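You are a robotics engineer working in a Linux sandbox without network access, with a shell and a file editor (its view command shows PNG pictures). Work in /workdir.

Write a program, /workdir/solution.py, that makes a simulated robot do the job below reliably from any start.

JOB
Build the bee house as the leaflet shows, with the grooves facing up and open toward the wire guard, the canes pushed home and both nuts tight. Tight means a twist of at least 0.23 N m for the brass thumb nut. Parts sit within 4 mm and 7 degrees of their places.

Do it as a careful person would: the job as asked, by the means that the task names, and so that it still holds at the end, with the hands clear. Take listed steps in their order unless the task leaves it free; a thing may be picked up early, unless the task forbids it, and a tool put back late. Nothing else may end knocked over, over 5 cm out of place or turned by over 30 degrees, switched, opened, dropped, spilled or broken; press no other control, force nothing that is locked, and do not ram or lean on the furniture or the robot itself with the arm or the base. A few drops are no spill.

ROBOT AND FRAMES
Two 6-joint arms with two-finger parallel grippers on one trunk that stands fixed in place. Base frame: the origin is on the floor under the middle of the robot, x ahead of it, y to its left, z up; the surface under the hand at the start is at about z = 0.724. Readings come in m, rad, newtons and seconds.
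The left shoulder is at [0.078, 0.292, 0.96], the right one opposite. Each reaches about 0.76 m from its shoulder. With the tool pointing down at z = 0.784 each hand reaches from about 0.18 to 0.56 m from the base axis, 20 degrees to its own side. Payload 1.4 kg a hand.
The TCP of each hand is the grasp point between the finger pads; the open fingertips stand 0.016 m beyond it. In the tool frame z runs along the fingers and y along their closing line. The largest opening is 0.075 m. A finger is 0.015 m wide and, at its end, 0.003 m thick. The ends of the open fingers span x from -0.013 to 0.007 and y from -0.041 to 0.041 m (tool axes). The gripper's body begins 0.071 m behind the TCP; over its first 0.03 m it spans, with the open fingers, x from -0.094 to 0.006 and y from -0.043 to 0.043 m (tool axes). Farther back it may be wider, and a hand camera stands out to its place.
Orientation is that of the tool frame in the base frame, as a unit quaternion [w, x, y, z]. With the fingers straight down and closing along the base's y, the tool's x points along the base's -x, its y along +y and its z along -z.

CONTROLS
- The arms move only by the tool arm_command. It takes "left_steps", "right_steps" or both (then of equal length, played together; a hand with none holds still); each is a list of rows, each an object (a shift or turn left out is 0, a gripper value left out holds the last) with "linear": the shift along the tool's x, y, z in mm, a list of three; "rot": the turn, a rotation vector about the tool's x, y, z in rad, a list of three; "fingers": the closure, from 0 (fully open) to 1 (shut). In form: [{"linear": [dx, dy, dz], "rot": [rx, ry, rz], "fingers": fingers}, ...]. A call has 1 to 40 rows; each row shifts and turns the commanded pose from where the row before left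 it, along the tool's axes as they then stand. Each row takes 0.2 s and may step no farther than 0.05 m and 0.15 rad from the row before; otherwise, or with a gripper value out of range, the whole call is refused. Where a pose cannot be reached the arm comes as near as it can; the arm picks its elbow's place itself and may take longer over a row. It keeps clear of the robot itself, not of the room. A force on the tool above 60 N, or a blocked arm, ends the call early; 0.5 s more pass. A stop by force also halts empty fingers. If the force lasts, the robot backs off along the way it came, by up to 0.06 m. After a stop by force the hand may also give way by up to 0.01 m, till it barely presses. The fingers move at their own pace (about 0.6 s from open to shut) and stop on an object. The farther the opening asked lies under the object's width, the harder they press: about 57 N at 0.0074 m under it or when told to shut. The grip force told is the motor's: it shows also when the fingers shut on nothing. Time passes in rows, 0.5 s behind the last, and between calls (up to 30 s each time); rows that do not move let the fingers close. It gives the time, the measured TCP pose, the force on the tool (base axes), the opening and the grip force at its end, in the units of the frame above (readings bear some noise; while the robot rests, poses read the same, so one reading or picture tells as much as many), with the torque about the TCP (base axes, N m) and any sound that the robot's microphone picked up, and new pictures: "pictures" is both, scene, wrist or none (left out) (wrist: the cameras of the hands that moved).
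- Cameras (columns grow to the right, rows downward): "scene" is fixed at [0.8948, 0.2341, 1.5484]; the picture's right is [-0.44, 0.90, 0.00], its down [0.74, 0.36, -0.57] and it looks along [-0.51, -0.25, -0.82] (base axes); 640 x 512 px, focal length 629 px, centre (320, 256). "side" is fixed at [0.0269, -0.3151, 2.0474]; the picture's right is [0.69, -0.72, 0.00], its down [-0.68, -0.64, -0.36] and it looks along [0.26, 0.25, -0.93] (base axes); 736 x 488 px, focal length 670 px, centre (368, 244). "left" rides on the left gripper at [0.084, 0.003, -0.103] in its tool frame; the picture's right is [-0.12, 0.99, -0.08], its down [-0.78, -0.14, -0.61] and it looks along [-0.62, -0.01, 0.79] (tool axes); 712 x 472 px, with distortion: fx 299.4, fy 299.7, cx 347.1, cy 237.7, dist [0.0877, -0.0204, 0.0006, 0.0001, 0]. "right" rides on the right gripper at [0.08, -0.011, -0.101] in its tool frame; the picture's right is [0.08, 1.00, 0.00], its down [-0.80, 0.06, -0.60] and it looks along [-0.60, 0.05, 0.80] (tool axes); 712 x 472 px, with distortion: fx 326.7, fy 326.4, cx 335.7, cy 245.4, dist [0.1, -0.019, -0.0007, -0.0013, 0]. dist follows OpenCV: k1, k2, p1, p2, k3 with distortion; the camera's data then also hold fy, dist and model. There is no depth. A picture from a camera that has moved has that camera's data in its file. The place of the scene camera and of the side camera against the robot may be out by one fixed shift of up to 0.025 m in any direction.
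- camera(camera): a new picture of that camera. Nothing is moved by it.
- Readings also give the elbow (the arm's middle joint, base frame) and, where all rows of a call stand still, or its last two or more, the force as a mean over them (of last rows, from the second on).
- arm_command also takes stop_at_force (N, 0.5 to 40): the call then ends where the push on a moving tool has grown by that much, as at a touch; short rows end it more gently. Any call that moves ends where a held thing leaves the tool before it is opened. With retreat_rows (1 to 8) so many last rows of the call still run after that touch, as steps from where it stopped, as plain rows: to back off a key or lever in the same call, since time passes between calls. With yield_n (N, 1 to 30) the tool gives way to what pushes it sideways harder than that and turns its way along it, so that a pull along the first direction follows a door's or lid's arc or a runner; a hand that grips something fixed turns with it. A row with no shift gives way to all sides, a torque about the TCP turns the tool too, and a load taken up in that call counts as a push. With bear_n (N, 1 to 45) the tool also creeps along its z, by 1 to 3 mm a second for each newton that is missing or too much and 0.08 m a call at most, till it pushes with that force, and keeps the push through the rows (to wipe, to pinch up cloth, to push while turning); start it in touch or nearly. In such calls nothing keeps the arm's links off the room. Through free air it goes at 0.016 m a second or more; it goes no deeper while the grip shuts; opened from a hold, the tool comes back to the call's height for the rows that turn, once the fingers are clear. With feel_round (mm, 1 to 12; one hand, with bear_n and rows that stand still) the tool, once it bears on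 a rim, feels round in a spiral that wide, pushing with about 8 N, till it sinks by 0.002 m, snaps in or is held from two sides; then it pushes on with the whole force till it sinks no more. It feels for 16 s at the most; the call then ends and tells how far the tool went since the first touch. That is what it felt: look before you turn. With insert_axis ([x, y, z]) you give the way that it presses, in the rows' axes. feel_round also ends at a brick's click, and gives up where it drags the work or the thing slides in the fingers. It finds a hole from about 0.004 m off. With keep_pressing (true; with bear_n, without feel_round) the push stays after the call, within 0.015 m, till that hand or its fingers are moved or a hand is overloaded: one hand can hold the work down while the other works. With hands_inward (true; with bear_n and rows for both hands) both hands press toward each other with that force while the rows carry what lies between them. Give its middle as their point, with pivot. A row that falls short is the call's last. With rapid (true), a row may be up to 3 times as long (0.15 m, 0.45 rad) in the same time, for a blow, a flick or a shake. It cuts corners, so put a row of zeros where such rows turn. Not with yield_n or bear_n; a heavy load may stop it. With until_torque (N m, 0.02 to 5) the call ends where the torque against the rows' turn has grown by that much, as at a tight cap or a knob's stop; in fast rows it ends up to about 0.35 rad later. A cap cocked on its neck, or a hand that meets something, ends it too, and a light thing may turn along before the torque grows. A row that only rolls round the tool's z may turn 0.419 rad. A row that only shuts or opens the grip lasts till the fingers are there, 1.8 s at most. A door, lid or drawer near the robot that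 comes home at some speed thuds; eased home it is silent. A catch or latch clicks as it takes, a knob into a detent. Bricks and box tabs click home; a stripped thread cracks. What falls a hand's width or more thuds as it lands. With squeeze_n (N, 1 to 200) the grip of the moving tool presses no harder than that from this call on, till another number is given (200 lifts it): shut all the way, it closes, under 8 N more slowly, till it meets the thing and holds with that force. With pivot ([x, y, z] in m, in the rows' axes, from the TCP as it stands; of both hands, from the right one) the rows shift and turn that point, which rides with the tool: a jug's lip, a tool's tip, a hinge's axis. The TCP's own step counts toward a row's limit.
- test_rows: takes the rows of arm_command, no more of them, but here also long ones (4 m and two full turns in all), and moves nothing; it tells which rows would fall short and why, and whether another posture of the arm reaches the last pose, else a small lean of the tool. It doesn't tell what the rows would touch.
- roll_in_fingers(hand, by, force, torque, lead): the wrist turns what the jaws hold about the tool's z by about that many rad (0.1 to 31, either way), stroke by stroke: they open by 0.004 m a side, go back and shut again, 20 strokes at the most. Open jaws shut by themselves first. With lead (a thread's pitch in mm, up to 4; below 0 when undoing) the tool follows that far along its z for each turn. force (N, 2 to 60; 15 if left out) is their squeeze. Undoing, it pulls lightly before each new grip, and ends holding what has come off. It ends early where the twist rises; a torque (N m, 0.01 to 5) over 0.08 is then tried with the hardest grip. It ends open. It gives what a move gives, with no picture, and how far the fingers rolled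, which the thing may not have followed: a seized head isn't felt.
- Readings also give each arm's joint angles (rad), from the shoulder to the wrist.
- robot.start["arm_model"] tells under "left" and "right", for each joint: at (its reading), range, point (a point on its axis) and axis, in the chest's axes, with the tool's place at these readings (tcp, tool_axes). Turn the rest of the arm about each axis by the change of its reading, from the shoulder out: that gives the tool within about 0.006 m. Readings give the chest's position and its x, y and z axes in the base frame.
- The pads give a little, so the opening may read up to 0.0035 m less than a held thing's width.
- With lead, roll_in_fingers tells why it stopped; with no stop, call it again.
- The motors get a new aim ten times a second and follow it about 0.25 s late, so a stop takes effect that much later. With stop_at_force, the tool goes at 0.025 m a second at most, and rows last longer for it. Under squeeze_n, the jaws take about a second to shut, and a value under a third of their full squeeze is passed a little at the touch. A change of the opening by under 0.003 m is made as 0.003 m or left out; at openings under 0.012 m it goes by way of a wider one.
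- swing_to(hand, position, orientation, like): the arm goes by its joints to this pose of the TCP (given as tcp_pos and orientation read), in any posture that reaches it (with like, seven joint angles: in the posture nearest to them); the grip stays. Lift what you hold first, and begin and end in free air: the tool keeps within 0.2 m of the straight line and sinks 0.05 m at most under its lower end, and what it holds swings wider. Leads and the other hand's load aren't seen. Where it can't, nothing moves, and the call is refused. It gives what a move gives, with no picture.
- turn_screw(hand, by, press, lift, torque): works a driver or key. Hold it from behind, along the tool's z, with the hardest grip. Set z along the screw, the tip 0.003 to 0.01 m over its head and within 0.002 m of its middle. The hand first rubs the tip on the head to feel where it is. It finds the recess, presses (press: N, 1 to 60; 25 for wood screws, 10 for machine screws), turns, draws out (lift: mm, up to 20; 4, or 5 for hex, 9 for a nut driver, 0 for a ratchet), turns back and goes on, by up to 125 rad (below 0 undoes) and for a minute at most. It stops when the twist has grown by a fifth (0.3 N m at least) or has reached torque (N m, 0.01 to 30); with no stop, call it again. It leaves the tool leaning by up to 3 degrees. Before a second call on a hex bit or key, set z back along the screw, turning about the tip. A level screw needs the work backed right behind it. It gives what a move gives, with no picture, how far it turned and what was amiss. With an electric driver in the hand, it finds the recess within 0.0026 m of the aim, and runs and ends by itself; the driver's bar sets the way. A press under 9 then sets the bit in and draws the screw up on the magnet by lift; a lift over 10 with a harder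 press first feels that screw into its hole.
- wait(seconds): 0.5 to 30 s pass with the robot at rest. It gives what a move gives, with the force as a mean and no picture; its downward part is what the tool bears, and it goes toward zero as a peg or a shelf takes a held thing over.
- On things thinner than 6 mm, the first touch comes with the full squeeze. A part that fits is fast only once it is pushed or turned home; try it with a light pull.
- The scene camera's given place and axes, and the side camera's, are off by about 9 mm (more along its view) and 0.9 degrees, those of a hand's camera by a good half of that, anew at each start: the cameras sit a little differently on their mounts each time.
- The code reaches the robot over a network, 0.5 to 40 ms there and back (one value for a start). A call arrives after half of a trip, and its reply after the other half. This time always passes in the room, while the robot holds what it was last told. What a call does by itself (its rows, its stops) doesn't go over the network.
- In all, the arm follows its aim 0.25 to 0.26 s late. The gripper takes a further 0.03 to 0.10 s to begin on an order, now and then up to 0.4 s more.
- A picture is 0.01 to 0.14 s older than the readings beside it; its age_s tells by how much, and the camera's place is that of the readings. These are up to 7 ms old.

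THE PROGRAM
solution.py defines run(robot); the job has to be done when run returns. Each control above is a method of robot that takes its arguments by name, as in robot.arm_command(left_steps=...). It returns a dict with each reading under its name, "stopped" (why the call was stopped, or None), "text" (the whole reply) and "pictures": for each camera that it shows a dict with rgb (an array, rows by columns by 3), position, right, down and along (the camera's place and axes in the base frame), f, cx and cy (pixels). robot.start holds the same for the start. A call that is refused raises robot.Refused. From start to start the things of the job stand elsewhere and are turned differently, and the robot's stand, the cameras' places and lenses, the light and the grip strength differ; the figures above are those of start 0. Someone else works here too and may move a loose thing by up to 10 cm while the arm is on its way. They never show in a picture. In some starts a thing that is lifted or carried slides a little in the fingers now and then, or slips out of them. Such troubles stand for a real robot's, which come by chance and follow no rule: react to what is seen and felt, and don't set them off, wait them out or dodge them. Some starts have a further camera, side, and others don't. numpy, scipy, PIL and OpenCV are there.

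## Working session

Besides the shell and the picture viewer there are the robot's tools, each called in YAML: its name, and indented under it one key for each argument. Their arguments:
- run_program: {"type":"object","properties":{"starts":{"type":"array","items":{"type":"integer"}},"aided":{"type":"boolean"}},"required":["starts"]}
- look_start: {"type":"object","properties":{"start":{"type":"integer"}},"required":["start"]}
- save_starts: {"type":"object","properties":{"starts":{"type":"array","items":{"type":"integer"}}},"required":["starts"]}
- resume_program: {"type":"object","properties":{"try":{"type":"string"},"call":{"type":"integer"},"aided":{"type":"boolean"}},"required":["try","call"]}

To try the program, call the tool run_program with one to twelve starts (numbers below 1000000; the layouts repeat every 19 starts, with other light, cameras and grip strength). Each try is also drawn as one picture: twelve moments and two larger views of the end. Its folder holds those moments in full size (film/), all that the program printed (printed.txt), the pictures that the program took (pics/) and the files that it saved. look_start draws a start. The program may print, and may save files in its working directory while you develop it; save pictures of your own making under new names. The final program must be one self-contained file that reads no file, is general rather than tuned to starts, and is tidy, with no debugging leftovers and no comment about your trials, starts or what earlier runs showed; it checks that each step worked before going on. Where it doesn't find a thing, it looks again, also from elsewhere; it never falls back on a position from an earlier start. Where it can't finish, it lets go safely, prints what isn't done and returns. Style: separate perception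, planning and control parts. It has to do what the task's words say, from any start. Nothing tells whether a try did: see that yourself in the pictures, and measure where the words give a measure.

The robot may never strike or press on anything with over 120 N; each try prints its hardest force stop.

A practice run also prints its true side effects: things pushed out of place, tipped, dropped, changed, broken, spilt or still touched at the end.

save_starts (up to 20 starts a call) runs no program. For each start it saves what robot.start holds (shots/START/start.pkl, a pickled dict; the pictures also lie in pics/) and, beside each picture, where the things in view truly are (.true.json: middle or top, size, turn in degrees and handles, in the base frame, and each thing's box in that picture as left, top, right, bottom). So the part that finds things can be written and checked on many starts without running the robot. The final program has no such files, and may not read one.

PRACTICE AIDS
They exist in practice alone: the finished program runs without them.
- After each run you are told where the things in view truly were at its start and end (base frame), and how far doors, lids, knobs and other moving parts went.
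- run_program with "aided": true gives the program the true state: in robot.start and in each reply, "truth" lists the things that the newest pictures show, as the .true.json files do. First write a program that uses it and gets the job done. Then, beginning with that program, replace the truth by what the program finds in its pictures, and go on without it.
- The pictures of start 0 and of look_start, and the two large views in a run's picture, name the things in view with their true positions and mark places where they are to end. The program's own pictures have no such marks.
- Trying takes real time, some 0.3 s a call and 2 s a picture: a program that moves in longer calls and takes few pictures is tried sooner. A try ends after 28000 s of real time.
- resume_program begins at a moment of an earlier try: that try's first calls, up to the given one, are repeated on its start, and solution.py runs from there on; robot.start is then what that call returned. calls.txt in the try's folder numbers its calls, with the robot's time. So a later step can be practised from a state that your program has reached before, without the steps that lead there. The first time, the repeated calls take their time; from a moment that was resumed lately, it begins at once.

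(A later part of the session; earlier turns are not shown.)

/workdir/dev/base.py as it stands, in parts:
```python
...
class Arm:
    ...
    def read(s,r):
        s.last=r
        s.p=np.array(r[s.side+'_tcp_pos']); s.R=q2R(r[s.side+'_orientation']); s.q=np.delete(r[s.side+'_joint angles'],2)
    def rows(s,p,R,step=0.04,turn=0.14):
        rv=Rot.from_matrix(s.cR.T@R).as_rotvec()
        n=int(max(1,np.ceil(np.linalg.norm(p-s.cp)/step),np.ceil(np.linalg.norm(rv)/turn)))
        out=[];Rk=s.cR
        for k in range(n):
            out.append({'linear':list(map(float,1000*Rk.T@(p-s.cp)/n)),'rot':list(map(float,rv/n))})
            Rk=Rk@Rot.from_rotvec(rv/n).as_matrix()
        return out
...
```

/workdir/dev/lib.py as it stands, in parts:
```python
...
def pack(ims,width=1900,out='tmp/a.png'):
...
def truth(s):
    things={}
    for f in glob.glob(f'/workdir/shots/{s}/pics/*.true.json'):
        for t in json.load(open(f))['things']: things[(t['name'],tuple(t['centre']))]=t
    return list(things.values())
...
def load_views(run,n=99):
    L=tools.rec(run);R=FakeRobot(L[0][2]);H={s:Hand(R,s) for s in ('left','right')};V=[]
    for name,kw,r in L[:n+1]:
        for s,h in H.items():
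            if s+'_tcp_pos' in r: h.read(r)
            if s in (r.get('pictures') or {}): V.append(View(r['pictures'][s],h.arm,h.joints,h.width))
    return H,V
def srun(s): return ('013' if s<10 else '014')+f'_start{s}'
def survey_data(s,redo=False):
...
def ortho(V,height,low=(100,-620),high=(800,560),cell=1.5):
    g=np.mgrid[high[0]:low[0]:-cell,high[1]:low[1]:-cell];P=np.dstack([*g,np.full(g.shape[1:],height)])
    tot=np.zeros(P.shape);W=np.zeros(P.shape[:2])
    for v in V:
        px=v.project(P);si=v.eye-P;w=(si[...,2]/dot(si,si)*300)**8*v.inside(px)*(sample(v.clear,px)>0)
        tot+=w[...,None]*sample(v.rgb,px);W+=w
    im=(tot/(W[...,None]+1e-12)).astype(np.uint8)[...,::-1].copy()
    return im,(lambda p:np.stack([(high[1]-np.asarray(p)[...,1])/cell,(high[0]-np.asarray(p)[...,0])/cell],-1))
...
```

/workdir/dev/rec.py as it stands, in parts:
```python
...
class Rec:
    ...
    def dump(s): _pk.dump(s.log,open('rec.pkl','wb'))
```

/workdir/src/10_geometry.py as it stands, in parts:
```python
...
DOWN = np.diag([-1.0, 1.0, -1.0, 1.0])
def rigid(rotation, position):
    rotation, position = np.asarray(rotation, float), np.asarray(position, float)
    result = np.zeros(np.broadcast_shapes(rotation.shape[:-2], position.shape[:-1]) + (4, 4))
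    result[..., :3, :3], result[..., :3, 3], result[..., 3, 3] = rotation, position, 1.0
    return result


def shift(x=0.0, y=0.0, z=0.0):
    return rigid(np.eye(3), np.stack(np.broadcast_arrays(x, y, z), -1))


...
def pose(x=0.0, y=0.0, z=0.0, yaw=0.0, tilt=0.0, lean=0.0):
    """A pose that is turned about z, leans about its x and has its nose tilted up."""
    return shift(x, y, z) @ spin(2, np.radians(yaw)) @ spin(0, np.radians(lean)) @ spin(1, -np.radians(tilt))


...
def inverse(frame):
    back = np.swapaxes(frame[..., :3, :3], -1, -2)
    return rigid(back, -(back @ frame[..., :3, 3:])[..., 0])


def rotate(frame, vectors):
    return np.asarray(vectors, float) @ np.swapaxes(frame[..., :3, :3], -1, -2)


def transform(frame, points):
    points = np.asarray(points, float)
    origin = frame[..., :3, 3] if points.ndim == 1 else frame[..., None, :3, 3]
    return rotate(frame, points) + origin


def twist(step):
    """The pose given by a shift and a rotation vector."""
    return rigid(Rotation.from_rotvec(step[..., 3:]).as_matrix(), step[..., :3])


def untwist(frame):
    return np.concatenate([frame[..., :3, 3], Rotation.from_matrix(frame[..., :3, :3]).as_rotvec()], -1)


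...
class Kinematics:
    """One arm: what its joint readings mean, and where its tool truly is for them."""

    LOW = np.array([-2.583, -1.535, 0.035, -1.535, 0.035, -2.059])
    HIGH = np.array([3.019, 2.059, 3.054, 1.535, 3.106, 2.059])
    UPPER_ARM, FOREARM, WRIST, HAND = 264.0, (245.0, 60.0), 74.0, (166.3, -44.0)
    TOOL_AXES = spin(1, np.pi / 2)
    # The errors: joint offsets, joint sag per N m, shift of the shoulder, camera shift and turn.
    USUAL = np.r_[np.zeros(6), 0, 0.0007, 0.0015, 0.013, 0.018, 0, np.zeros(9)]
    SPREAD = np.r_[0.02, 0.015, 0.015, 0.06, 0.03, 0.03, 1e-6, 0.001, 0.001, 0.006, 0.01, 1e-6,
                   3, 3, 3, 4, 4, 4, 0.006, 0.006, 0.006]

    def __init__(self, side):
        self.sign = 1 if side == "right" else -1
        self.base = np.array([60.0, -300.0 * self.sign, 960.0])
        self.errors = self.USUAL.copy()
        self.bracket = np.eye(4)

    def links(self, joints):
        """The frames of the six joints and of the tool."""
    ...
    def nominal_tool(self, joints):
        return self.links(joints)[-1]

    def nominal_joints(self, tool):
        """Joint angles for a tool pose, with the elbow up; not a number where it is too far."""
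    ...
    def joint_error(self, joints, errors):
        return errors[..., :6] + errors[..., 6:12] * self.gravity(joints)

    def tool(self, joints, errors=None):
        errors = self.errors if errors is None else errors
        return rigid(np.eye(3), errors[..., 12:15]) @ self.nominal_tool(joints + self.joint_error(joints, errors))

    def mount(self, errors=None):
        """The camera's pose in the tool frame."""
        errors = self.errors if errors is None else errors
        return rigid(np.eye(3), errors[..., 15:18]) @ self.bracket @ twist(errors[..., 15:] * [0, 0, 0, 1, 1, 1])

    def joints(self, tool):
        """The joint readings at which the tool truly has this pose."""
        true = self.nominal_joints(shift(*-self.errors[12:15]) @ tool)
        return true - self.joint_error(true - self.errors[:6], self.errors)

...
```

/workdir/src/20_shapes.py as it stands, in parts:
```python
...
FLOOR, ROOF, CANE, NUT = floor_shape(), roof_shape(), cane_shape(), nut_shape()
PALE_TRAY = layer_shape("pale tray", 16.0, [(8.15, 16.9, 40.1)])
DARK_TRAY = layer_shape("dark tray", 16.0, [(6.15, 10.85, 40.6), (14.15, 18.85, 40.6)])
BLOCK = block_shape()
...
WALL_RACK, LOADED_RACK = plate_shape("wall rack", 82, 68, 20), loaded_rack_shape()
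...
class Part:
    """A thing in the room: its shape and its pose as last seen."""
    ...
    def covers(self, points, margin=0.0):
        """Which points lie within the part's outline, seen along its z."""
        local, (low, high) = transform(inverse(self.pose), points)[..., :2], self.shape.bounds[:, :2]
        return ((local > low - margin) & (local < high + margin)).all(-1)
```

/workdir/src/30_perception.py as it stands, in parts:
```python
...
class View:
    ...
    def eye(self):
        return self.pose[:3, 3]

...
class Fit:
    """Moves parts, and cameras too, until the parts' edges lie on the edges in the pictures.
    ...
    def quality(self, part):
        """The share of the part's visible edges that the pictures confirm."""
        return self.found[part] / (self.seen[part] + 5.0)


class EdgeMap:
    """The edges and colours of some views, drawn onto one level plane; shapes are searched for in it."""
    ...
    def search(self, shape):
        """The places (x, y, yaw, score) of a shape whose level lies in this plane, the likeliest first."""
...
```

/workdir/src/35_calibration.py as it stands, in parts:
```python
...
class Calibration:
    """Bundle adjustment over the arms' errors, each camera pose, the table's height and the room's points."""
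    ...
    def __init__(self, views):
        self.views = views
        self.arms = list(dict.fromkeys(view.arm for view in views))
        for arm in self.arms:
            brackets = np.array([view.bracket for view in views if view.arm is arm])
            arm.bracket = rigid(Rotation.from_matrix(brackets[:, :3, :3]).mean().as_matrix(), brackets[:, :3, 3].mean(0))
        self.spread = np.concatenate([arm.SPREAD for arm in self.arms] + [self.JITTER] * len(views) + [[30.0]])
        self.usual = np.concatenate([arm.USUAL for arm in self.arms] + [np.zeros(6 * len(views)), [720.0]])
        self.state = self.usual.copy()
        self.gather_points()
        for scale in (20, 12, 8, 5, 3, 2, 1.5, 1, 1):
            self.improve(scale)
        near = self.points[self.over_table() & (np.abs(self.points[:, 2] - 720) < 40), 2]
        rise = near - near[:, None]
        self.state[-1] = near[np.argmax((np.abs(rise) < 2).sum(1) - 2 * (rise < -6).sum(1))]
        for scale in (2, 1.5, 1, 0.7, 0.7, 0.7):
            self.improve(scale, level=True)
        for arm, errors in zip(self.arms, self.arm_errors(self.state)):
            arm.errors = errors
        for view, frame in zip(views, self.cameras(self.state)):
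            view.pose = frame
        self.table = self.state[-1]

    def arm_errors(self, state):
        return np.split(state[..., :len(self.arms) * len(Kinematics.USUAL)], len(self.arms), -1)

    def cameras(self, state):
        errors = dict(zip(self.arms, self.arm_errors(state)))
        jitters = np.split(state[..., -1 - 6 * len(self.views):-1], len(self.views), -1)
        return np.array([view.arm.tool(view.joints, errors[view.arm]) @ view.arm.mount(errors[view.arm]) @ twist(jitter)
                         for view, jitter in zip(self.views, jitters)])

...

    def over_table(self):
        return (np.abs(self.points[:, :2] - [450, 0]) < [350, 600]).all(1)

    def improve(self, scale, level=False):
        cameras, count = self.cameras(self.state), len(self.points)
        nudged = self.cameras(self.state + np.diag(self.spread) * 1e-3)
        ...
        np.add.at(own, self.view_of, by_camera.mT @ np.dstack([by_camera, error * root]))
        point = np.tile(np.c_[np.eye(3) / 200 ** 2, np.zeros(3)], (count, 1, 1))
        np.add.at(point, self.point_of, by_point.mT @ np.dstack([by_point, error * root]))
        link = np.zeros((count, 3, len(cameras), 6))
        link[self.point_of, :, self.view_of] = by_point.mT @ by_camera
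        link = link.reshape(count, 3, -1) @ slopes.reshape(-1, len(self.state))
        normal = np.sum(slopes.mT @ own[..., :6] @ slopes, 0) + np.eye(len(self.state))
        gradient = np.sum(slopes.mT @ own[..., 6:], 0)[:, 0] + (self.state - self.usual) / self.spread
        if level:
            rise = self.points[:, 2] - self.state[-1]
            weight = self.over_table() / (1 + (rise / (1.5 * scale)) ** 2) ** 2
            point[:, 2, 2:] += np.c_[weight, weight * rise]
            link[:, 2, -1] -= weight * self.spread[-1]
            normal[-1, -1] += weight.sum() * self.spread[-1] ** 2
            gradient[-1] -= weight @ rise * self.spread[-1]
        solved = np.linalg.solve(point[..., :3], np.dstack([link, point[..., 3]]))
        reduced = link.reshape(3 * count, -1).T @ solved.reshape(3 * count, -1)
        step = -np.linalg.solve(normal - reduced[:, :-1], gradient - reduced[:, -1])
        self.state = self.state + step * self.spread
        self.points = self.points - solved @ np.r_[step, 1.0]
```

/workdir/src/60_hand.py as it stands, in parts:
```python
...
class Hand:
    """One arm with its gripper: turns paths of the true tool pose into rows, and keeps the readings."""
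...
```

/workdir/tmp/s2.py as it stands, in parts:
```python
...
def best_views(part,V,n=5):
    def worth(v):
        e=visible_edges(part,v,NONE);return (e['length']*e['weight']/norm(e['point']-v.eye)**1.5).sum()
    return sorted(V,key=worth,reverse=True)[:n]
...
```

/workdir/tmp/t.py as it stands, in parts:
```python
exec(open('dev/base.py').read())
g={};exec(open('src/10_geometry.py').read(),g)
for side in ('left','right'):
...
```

View /workdir/tmp/a.png

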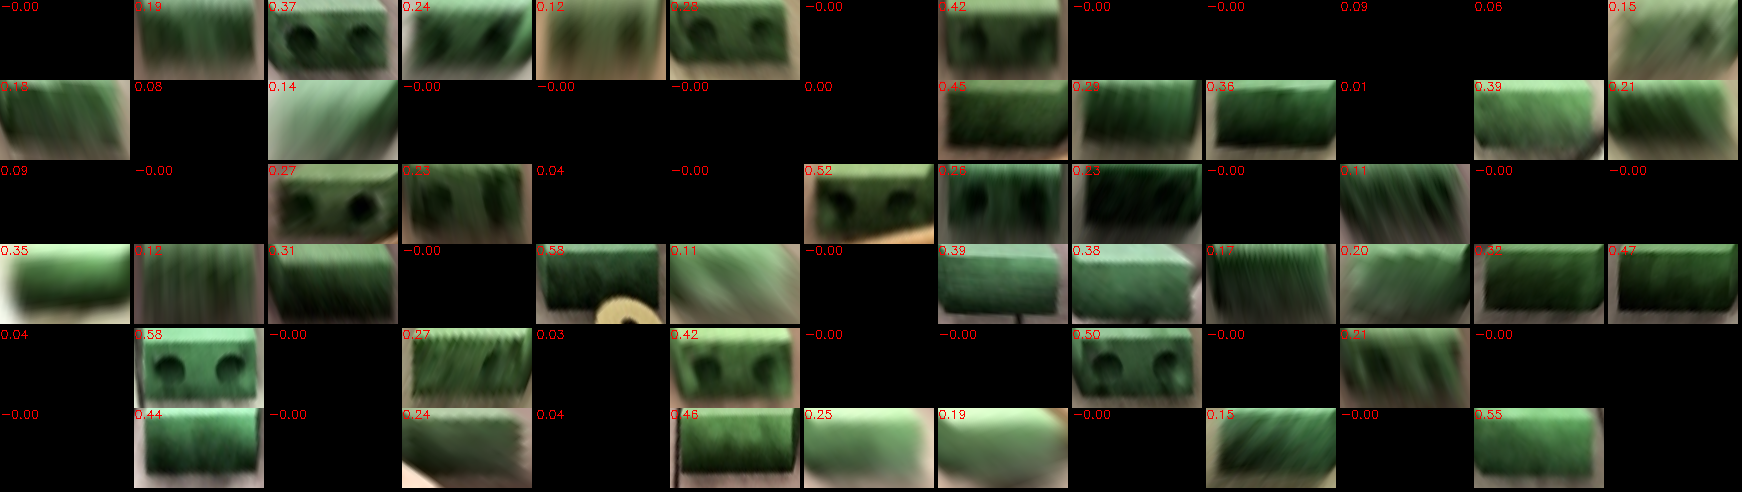

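```bash
cd /workdir && python3 - <<'E'
s=open('src/10_geometry.py').read()
s=s.replace('''    # The errors: joint offsets, joint sag per N m, shift of the shoulder, camera shift and turn.
    USUAL = np.r_[np.zeros(6), 0, 0.0007, 0.0015, 0.013, 0.018, 0, np.zeros(9)]
    SPREAD = np.r_[0.02, 0.015, 0.015, 0.06, 0.03, 0.03, 1e-6, 0.001, 0.001, 0.006, 0.01, 1e-6,
                   3, 3, 3, 4, 4, 4, 0.006, 0.006, 0.006]
''','''    # The errors, six of each: joint offsets, joint sag per N m, twist of the shoulder, twist of the camera.
    USUAL = np.r_[np.zeros(6), 0, 0.0007, 0.0015, 0.013, 0.02, 0, np.zeros(12)]
    SPREAD = np.r_[0.02, 0.015, 0.015, 0.05, 0.04, 0.05, 1e-6, 0.001, 0.001, 0.006, 0.01, 1e-6,
                   5, 5, 5, 0.01, 0.02, 1e-6, 4, 4, 4, 0.006, 0.006, 0.006]
''')
s=s.replace('''        return rigid(np.eye(3), errors[..., 12:15]) @ self.nominal_tool(joints + self.joint_error(joints, errors))
''','''        return self.seat(errors) @ self.nominal_tool(joints + self.joint_error(joints, errors))
''')
s=s.replace('''    def tool(self, joints, errors=None):''','''    def seat(self, errors):
        return shift(*self.base) @ twist(errors[..., 12:18]) @ shift(*-self.base)

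    def tool(self, joints, errors=None):''')
s=s.replace("errors[..., 15:18]) @ self.bracket @ twist(errors[..., 15:] *","errors[..., 18:21]) @ self.bracket @ twist(errors[..., 18:] *")
s=s.replace("self.nominal_joints(shift(*-self.errors[12:15]) @ tool)","self.nominal_joints(inverse(self.seat(self.errors)) @ tool)")
open('src/10_geometry.py','w').write(s)
s=open('src/35_calibration.py').read()
i=s.index("        near = self.points[self.over_table()");j=s.index("    def arm_errors")
s=s[:i]+'''        self.publish()

    def level(self, feet):
        """Levels the room by points of the table top, each given with the views that fixed its place."""
        for point, views in feet:
            local = np.array([transform(inverse(view.pose), point) for view in views])
            self.rays = np.r_[self.rays, local[:, :2] / local[:, 2:]]
            self.view_of = np.r_[self.view_of, [self.views.index(view) for view in views]]
            self.point_of = np.r_[self.point_of, [len(self.points)] * len(views)]
            self.points, self.on_table = np.r_[self.points, [point]], np.r_[self.on_table, True]
        self.state[-1] = np.median(self.points[self.on_table, 2])
        for scale in (3, 1.5, 1, 0.7, 0.7):
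            self.improve(scale)
        self.publish()
        return self.points[self.on_table]

    def publish(self):
        for arm, errors in zip(self.arms, self.arm_errors(self.state)):
            arm.errors = errors
        for view, frame in zip(self.views, self.cameras(self.state)):
            view.pose = frame
        self.table = self.state[-1]

'''+s[j:]
s=s.replace('''
    def over_table(self):
        return (np.abs(self.points[:, :2] - [450, 0]) < [350, 600]).all(1)

    def improve(self, scale, level=False):''','''        self.on_table = np.zeros(len(points), bool)

    def improve(self, scale):''')
i=s.index("        if level:");j=s.index("        solved = ")
s=s[:i]+'''        rise = self.points[:, 2] - self.state[-1]
        weight = 6 * self.on_table / (1 + (rise / (2 * scale)) ** 2)
        point[:, 2, 2:] += np.c_[weight, weight * rise]
        link[:, 2, -1] -= weight * self.spread[-1]
        normal[-1, -1] += weight.sum() * self.spread[-1] ** 2
        gradient[-1] -= weight @ rise * self.spread[-1]
'''+s[j:]
s=s.replace("for scale in (20, 12, 8, 5, 3, 2, 1.5, 1, 1):","for scale in (20, 12, 8, 5, 3, 2, 1.5, 1, 1, 0.7):")
open('src/35_calibration.py','w').write(s)
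E
cat > tmp/c3.py <<'E'
exec(open('dev/lib.py').read());exec(''.join(open('tmp/s2.py').readlines()[1:7]))
out=[]
for s in map(int,sys.argv[2:]):
    H,V=load_views(srun(s));C=Calibration(V);table=720;parts=[];feet=[];T=truth(s)
    for sh,n in ((FLOOR,1),(LOADED_RACK,1),(ROOF,1),(PALE_TRAY,3),(BLOCK,2),(DARK_TRAY,3)):
        E=EdgeMap(V,table+sh.level,(120,-600),(820,560));k=0
        for x,y,yaw,sc in E.search(sh):
            if any(p.covers([x,y,table],4) for p in parts): continue
            P=[Part(sh,pose(x,y,table,yaw)@m) for m in (np.eye(4),sh.half_turn)]
            vs=best_views(P[0],V);Q=[Fit([p],vs,parts,{p:(5,5,5,.7,.7,3)},(5,3,2,1,.5)).quality(p) for p in P]
            p=P[int(np.argmax(Q))];parts.append(p);k+=1
            if max(Q)>.65: feet.append((p.pose[:3,3],vs))
            if sh is FLOOR: table=p.pose[2,3];print(s,round(table),round(sc,2),round(max(Q),2),end=' ')
            if k>=n: break
    P=C.level(feet);j=C.state[48:-1].reshape(-1,6)
    c=P[0]+rotate(parts[0].pose,[-3.5,0,63])-1000*np.array([t for t in T if 'floor' in t['name']][0]['centre'])
    print(len(feet),'flat',(P[:,2]-C.table).std().round(2),'floor err',c.round(1),'jit',j[:,:3].std().round(2),(1000*j[:,3:].std()).round(1))
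    out+=[h.arm.errors for h in H.values()]
    good=np.bincount(C.point_of,C.misfit<1)>=3
    pickle.dump(([(h.arm.errors,h.arm.bracket) for h in H.values()],[v.pose for v in V],C.table,C.points[good],np.bincount(C.view_of,C.misfit<1).astype(int),C.state),open(f'tmp/cal{s}.pkl','wb'))
EE=np.array(out)*np.r_[[1000]*12,[1]*3,[1000]*3,[1]*3,[1000]*3];print(EE[::2].mean(0).round(1));print(EE[1::2].mean(0).round(1));print(EE.std(0).round(1))
E
export OMP_NUM_THREADS=1 OPENBLAS_NUM_THREADS=1; ./py tmp/c3.py x 0 1 2 3 4 5 6 7 8 9 & ./py tmp/c3.py x 10 11 12 13 14 15 16 17 18; wait
```

```text
10 715 0.68 0.89 11 flat 0.14 floor err [-6.5  1.6  3.1] jit 0.35 1.2
11 723 0.92 0.9 8 flat 0.21 floor err [-10.5   1.8   3.2] jit 0.37 1.1
12 718 0.8 0.85 11 flat 0.04 floor err [11.3 -3.6  1. ] jit 0.31 1.4
13 722 0.91 0.88 11 flat 0.11 floor err [-2.8  2.5  1.2] jit 0.29 1.4
14 711 0.4 0.87 11 flat 0.08 floor err [-3.2 -5.1  2.1] jit 0.33 1.3
15 721 0.96 0.91 11 flat 0.06 floor err [ 1.5 -9.6  2.1] jit 0.3 1.4
16 719 0.87 0.89 10 flat 0.1 floor err [-7.  -1.5  2.4] jit 0.37 1.5
17 721 0.95 0.89 11 flat 0.1 floor err [-2.1 -1.1  3.3] jit 0.31 1.4
18 714 0.65 0.88 11 flat 0.03 floor err [-4.2 -1.1  1.9] jit 0.33 1.6
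[  2.9   8.1  -7.7   3.7 -10.3 -12.7   0.    0.5   1.2  12.3  22.4  -0.   -1.2   1.2   0.4   3.8 -16.8  -0.    1.4   0.4   1.1   0.2  -1.7  -1.2]
[ -5.8   0.6  -5.8  21.8  -1.2  18.5   0.    0.7   1.3  13.9  22.9   0.    1.1  -1.1  -0.5  -0.2 -12.1  -0.    1.3  -0.   -3.6  -0.4   0.1   0.3]
[12.8  6.2  5.  28.8 32.  46.1  0.   0.2  0.1  1.5  2.1  0.   2.5  2.3  1.   4.9  5.6  0.   4.2  3.   5.3  3.2  3.9  2.9]
0 725 0.72 0.91 11 flat 0.07 floor err [-15.4  -6.3   1.6] jit 0.28 1.2
1 710 0.52 0.83 11 flat 0.05 floor err [-1.4  4.2  1.2] jit 0.35 1.2
2 715 0.59 0.81 11 flat 0.05 floor err [-8.3 -0.3  1.7] jit 0.23 1.4
3 726 0.67 0.86 11 flat 0.05 floor err [-7.3  8.8  4. ] jit 0.33 1.2
4 711 0.49 0.9 11 flat 0.17 floor err [14.6 -1.2  0.8] jit 0.36 1.1
5 713 0.52 0.83 11 flat 0.08 floor err [3.5 1.3 1.8] jit 0.26 1.1
6 709 0.38 0.83 11 flat 0.06 floor err [6.4 9.4 2.5] jit 0.29 1.3
7 718 0.89 0.79 9 flat 0.15 floor err [-4.2 10.2  0.4] jit 0.3 1.0
8 721 0.9 0.9 11 flat 0.07 floor err [3.6 1.5 3. ] jit 0.32 1.6
9 716 0.81 0.87 11 flat 0.1 floor err [-7.   2.6  3.2] jit 0.31 1.4
[ -6.4   4.3  -6.3  19.4  -0.8 -21.9   0.    0.6   1.3  11.7  22.1  -0.    0.6   0.6  -0.1   1.8 -11.7   0.    1.9   0.1  -2.7  -1.1  -0.6  -0.2]
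[  4.2   1.8  -7.    1.   -4.2  21.1   0.    0.8   1.3  12.8  24.9   0.   -0.8  -0.5  -0.1  -1.2 -12.7   0.    1.7   0.1  -1.8   2.3  -1.1  -0.7]
[13.4  4.7  6.8 35.9 29.1 45.2  0.   0.2  0.1  1.1  2.2  0.   2.5  2.1  0.9  3.4  4.7  0.   3.8  2.6  3.6  4.6  3.9  3.3]
```

```bash
cd /workdir && python3 - <<'E'
s=open('src/10_geometry.py').read()
s=s.replace("USUAL = np.r_[np.zeros(6), 0, 0.0007, 0.0015, 0.013, 0.02, 0, np.zeros(12)]","USUAL = np.r_[0, 0.003, -0.007, 0, 0, 0, 0, 0.0007, 0.0013, 0.013, 0.023, 0, 0, 0, 0, 0, -0.013, 0, np.zeros(6)]")
s=s.replace("""SPREAD = np.r_[0.02, 0.015, 0.015, 0.05, 0.04, 0.05, 1e-6, 0.001, 0.001, 0.006, 0.01, 1e-6,
                   5, 5, 5, 0.01, 0.02, 1e-6,""","""SPREAD = np.r_[0.02, 0.012, 0.012, 0.05, 0.04, 0.05, 1e-6, 0.0005, 0.0005, 0.003, 0.005, 1e-6,
                   4, 4, 4, 0.007, 0.008, 1e-6,""")
open('src/10_geometry.py','w').write(s)
E
cat > dev/e4.py <<'E'
import re
def run(robot):
    H={s:Hand(robot,s) for s in ('left','right')}
    h=H['right']
    def probe(z,yaw,tilt=0,y=-130,x0=275,x1=155):
        aim=h.aim;xs=np.linspace(x0,x1,40);rows=[]
        for x in xs:
            T=pose(x,y,z,yaw,tilt)@DOWN
            st=untwist(inverse(aim)@T);rows.append({'linear':st[:3].tolist(),'rot':st[3:].tolist()});aim=T
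        t=robot.test_rows(right_steps=rows)['text']
        m=re.search(r'\(row (\d+): (.*?); short by ([\d.]+) m',t)
        if not m: return 'ok'
        return f"{xs[int(m[1])-1]+1000*float(m[3]):.0f}"+('' if 'body' in m[2] else '?')
    for f in (0,1):
        if f: h.read(robot.arm_command(right_steps=[{'fingers':0.9}]))
        for yaw in (90,-70,0,150)[:4-3*f]:
            print(f,yaw,[(z,probe(z,yaw)) for z in (870,860,845,830,815,800,790,780,770,760,750,740,720,690,660,630)].__repr__().replace("'",'').replace(' ',''))
E
./mk e4
```

```text
890 solution.py
```

run_program:
  starts: [11]

```text
start 11: the program ran to its end; ended at 4 s after 81 calls; force stops 0; side effects: none; picture: runs/015_start11/film.png
truly, at the start (base frame, m): bee house floor middle [0.438, -0.113, 0.782], turned -92.0 degrees; pale nest tray middle [0.35, 0.197, 0.727], turned 114.0 degrees; pale nest tray middle [0.247, -0.257, 0.727], turned -108.0 degrees; pale nest tray middle [0.243, -0.392, 0.727], turned -65.0 degrees; dark nest tray middle [0.262, 0.112, 0.727], turned -90.0 degrees; dark nest tray middle [0.483, -0.415, 0.727], turned 93.0 degrees; dark nest tray middle [0.289, -0.151, 0.727], turned -131.0 degrees; cane block middle [0.257, -0.038, 0.731], turned -115.0 degrees; cane block middle [0.315, 0.042, 0.731], turned 109.0 degrees; bamboo cane middle [0.48, 0.292, 0.73], turned -92.0 degrees; bamboo cane middle [0.479, 0.261, 0.73], turned -92.0 degrees; bamboo cane middle [0.478, 0.228, 0.73], turned -92.0 degrees; bamboo cane middle [0.477, 0.196, 0.73], turned -92.0 degrees; short wall middle [0.456, -0.257, 0.77], turned -2.0 degrees; long wall middle [0.455, -0.285, 0.77], turned -2.0 degrees; short wall middle [0.454, -0.313, 0.77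], turned -2.0 degrees
truly, at the end (base frame, m): bee house floor middle [0.438, -0.113, 0.782], turned -92.0 degrees; pale nest tray middle [0.35, 0.197, 0.727], turned 114.0 degrees; pale nest tray middle [0.247, -0.257, 0.727], turned -108.0 degrees; pale nest tray middle [0.243, -0.392, 0.727], turned -65.0 degrees; dark nest tray middle [0.262, 0.112, 0.727], turned -90.0 degrees; dark nest tray middle [0.483, -0.415, 0.727], turned 93.0 degrees; dark nest tray middle [0.289, -0.151, 0.727], turned -131.0 degrees; cane block middle [0.257, -0.038, 0.731], turned -115.0 degrees; cane block middle [0.315, 0.042, 0.731], turned 109.0 degrees; bamboo cane middle [0.48, 0.292, 0.73], turned -92.0 degrees; bamboo cane middle [0.479, 0.261, 0.73], turned -92.0 degrees; bamboo cane middle [0.478, 0.228, 0.73], turned -92.0 degrees; bamboo cane middle [0.477, 0.196, 0.73], turned -92.0 degrees; short wall middle [0.456, -0.257, 0.77], turned -2.0 degrees; long wall middle [0.455, -0.285, 0.77], turned -2.0 degrees; short wall middle [0.454, -0.313, 0.77], turned -2.0 degrees
0 90 [(870,205),(860,207),(845,210),(830,216),(815,223),(800,228),(790,228),(780,228),(770,228),(760,228),(750,228),(740,228),(720,208),(690,193),(660,193),(630,210)]
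0 -70 [(870,205),(860,207),(845,210),(830,215),(815,221),(800,226),(790,226),(780,226),(770,226),(760,226),(750,226),(740,226),(720,218),(690,218),(660,211),(630,195)]
0 0 [(870,171),(860,171),(845,171),(830,172),(815,172),(800,171),(790,171),(780,172),(770,172),(760,172),(750,254),(740,263),(720,266),(690,266),(660,253),(630,166)]
0 150 [(870,192),(860,200),(845,213),(830,229),(815,250),(800,276),(790,280),(780,283),(770,283),(760,284),(750,284),(740,285),(720,286),(690,251),(660,231),(630,247)]
1 90 [(870,172),(860,173),(845,176),(830,183),(815,189),(800,194),(790,197),(780,208),(770,208),(760,208),(750,208),(740,208),(720,208),(690,193),(660,193),(630,210)]
```

```bash
cd /workdir && cat > tmp/st.py <<'E'
exec(open('dev/lib.py').read())
ims=[]
for s in range(19):
    H,V,table,*_=survey_data(s);im,to=ortho([v for v in V if v.arm.sign>0],table,(150,-680),(720,-250),1.6)
    cv2.putText(im,str(s),(5,20),0,.7,(0,0,255),2);ims.append(im)
pack(ims,1950)
E
rm -f tmp/a.png; ./py tmp/st.py
```

```text
(no output)
```

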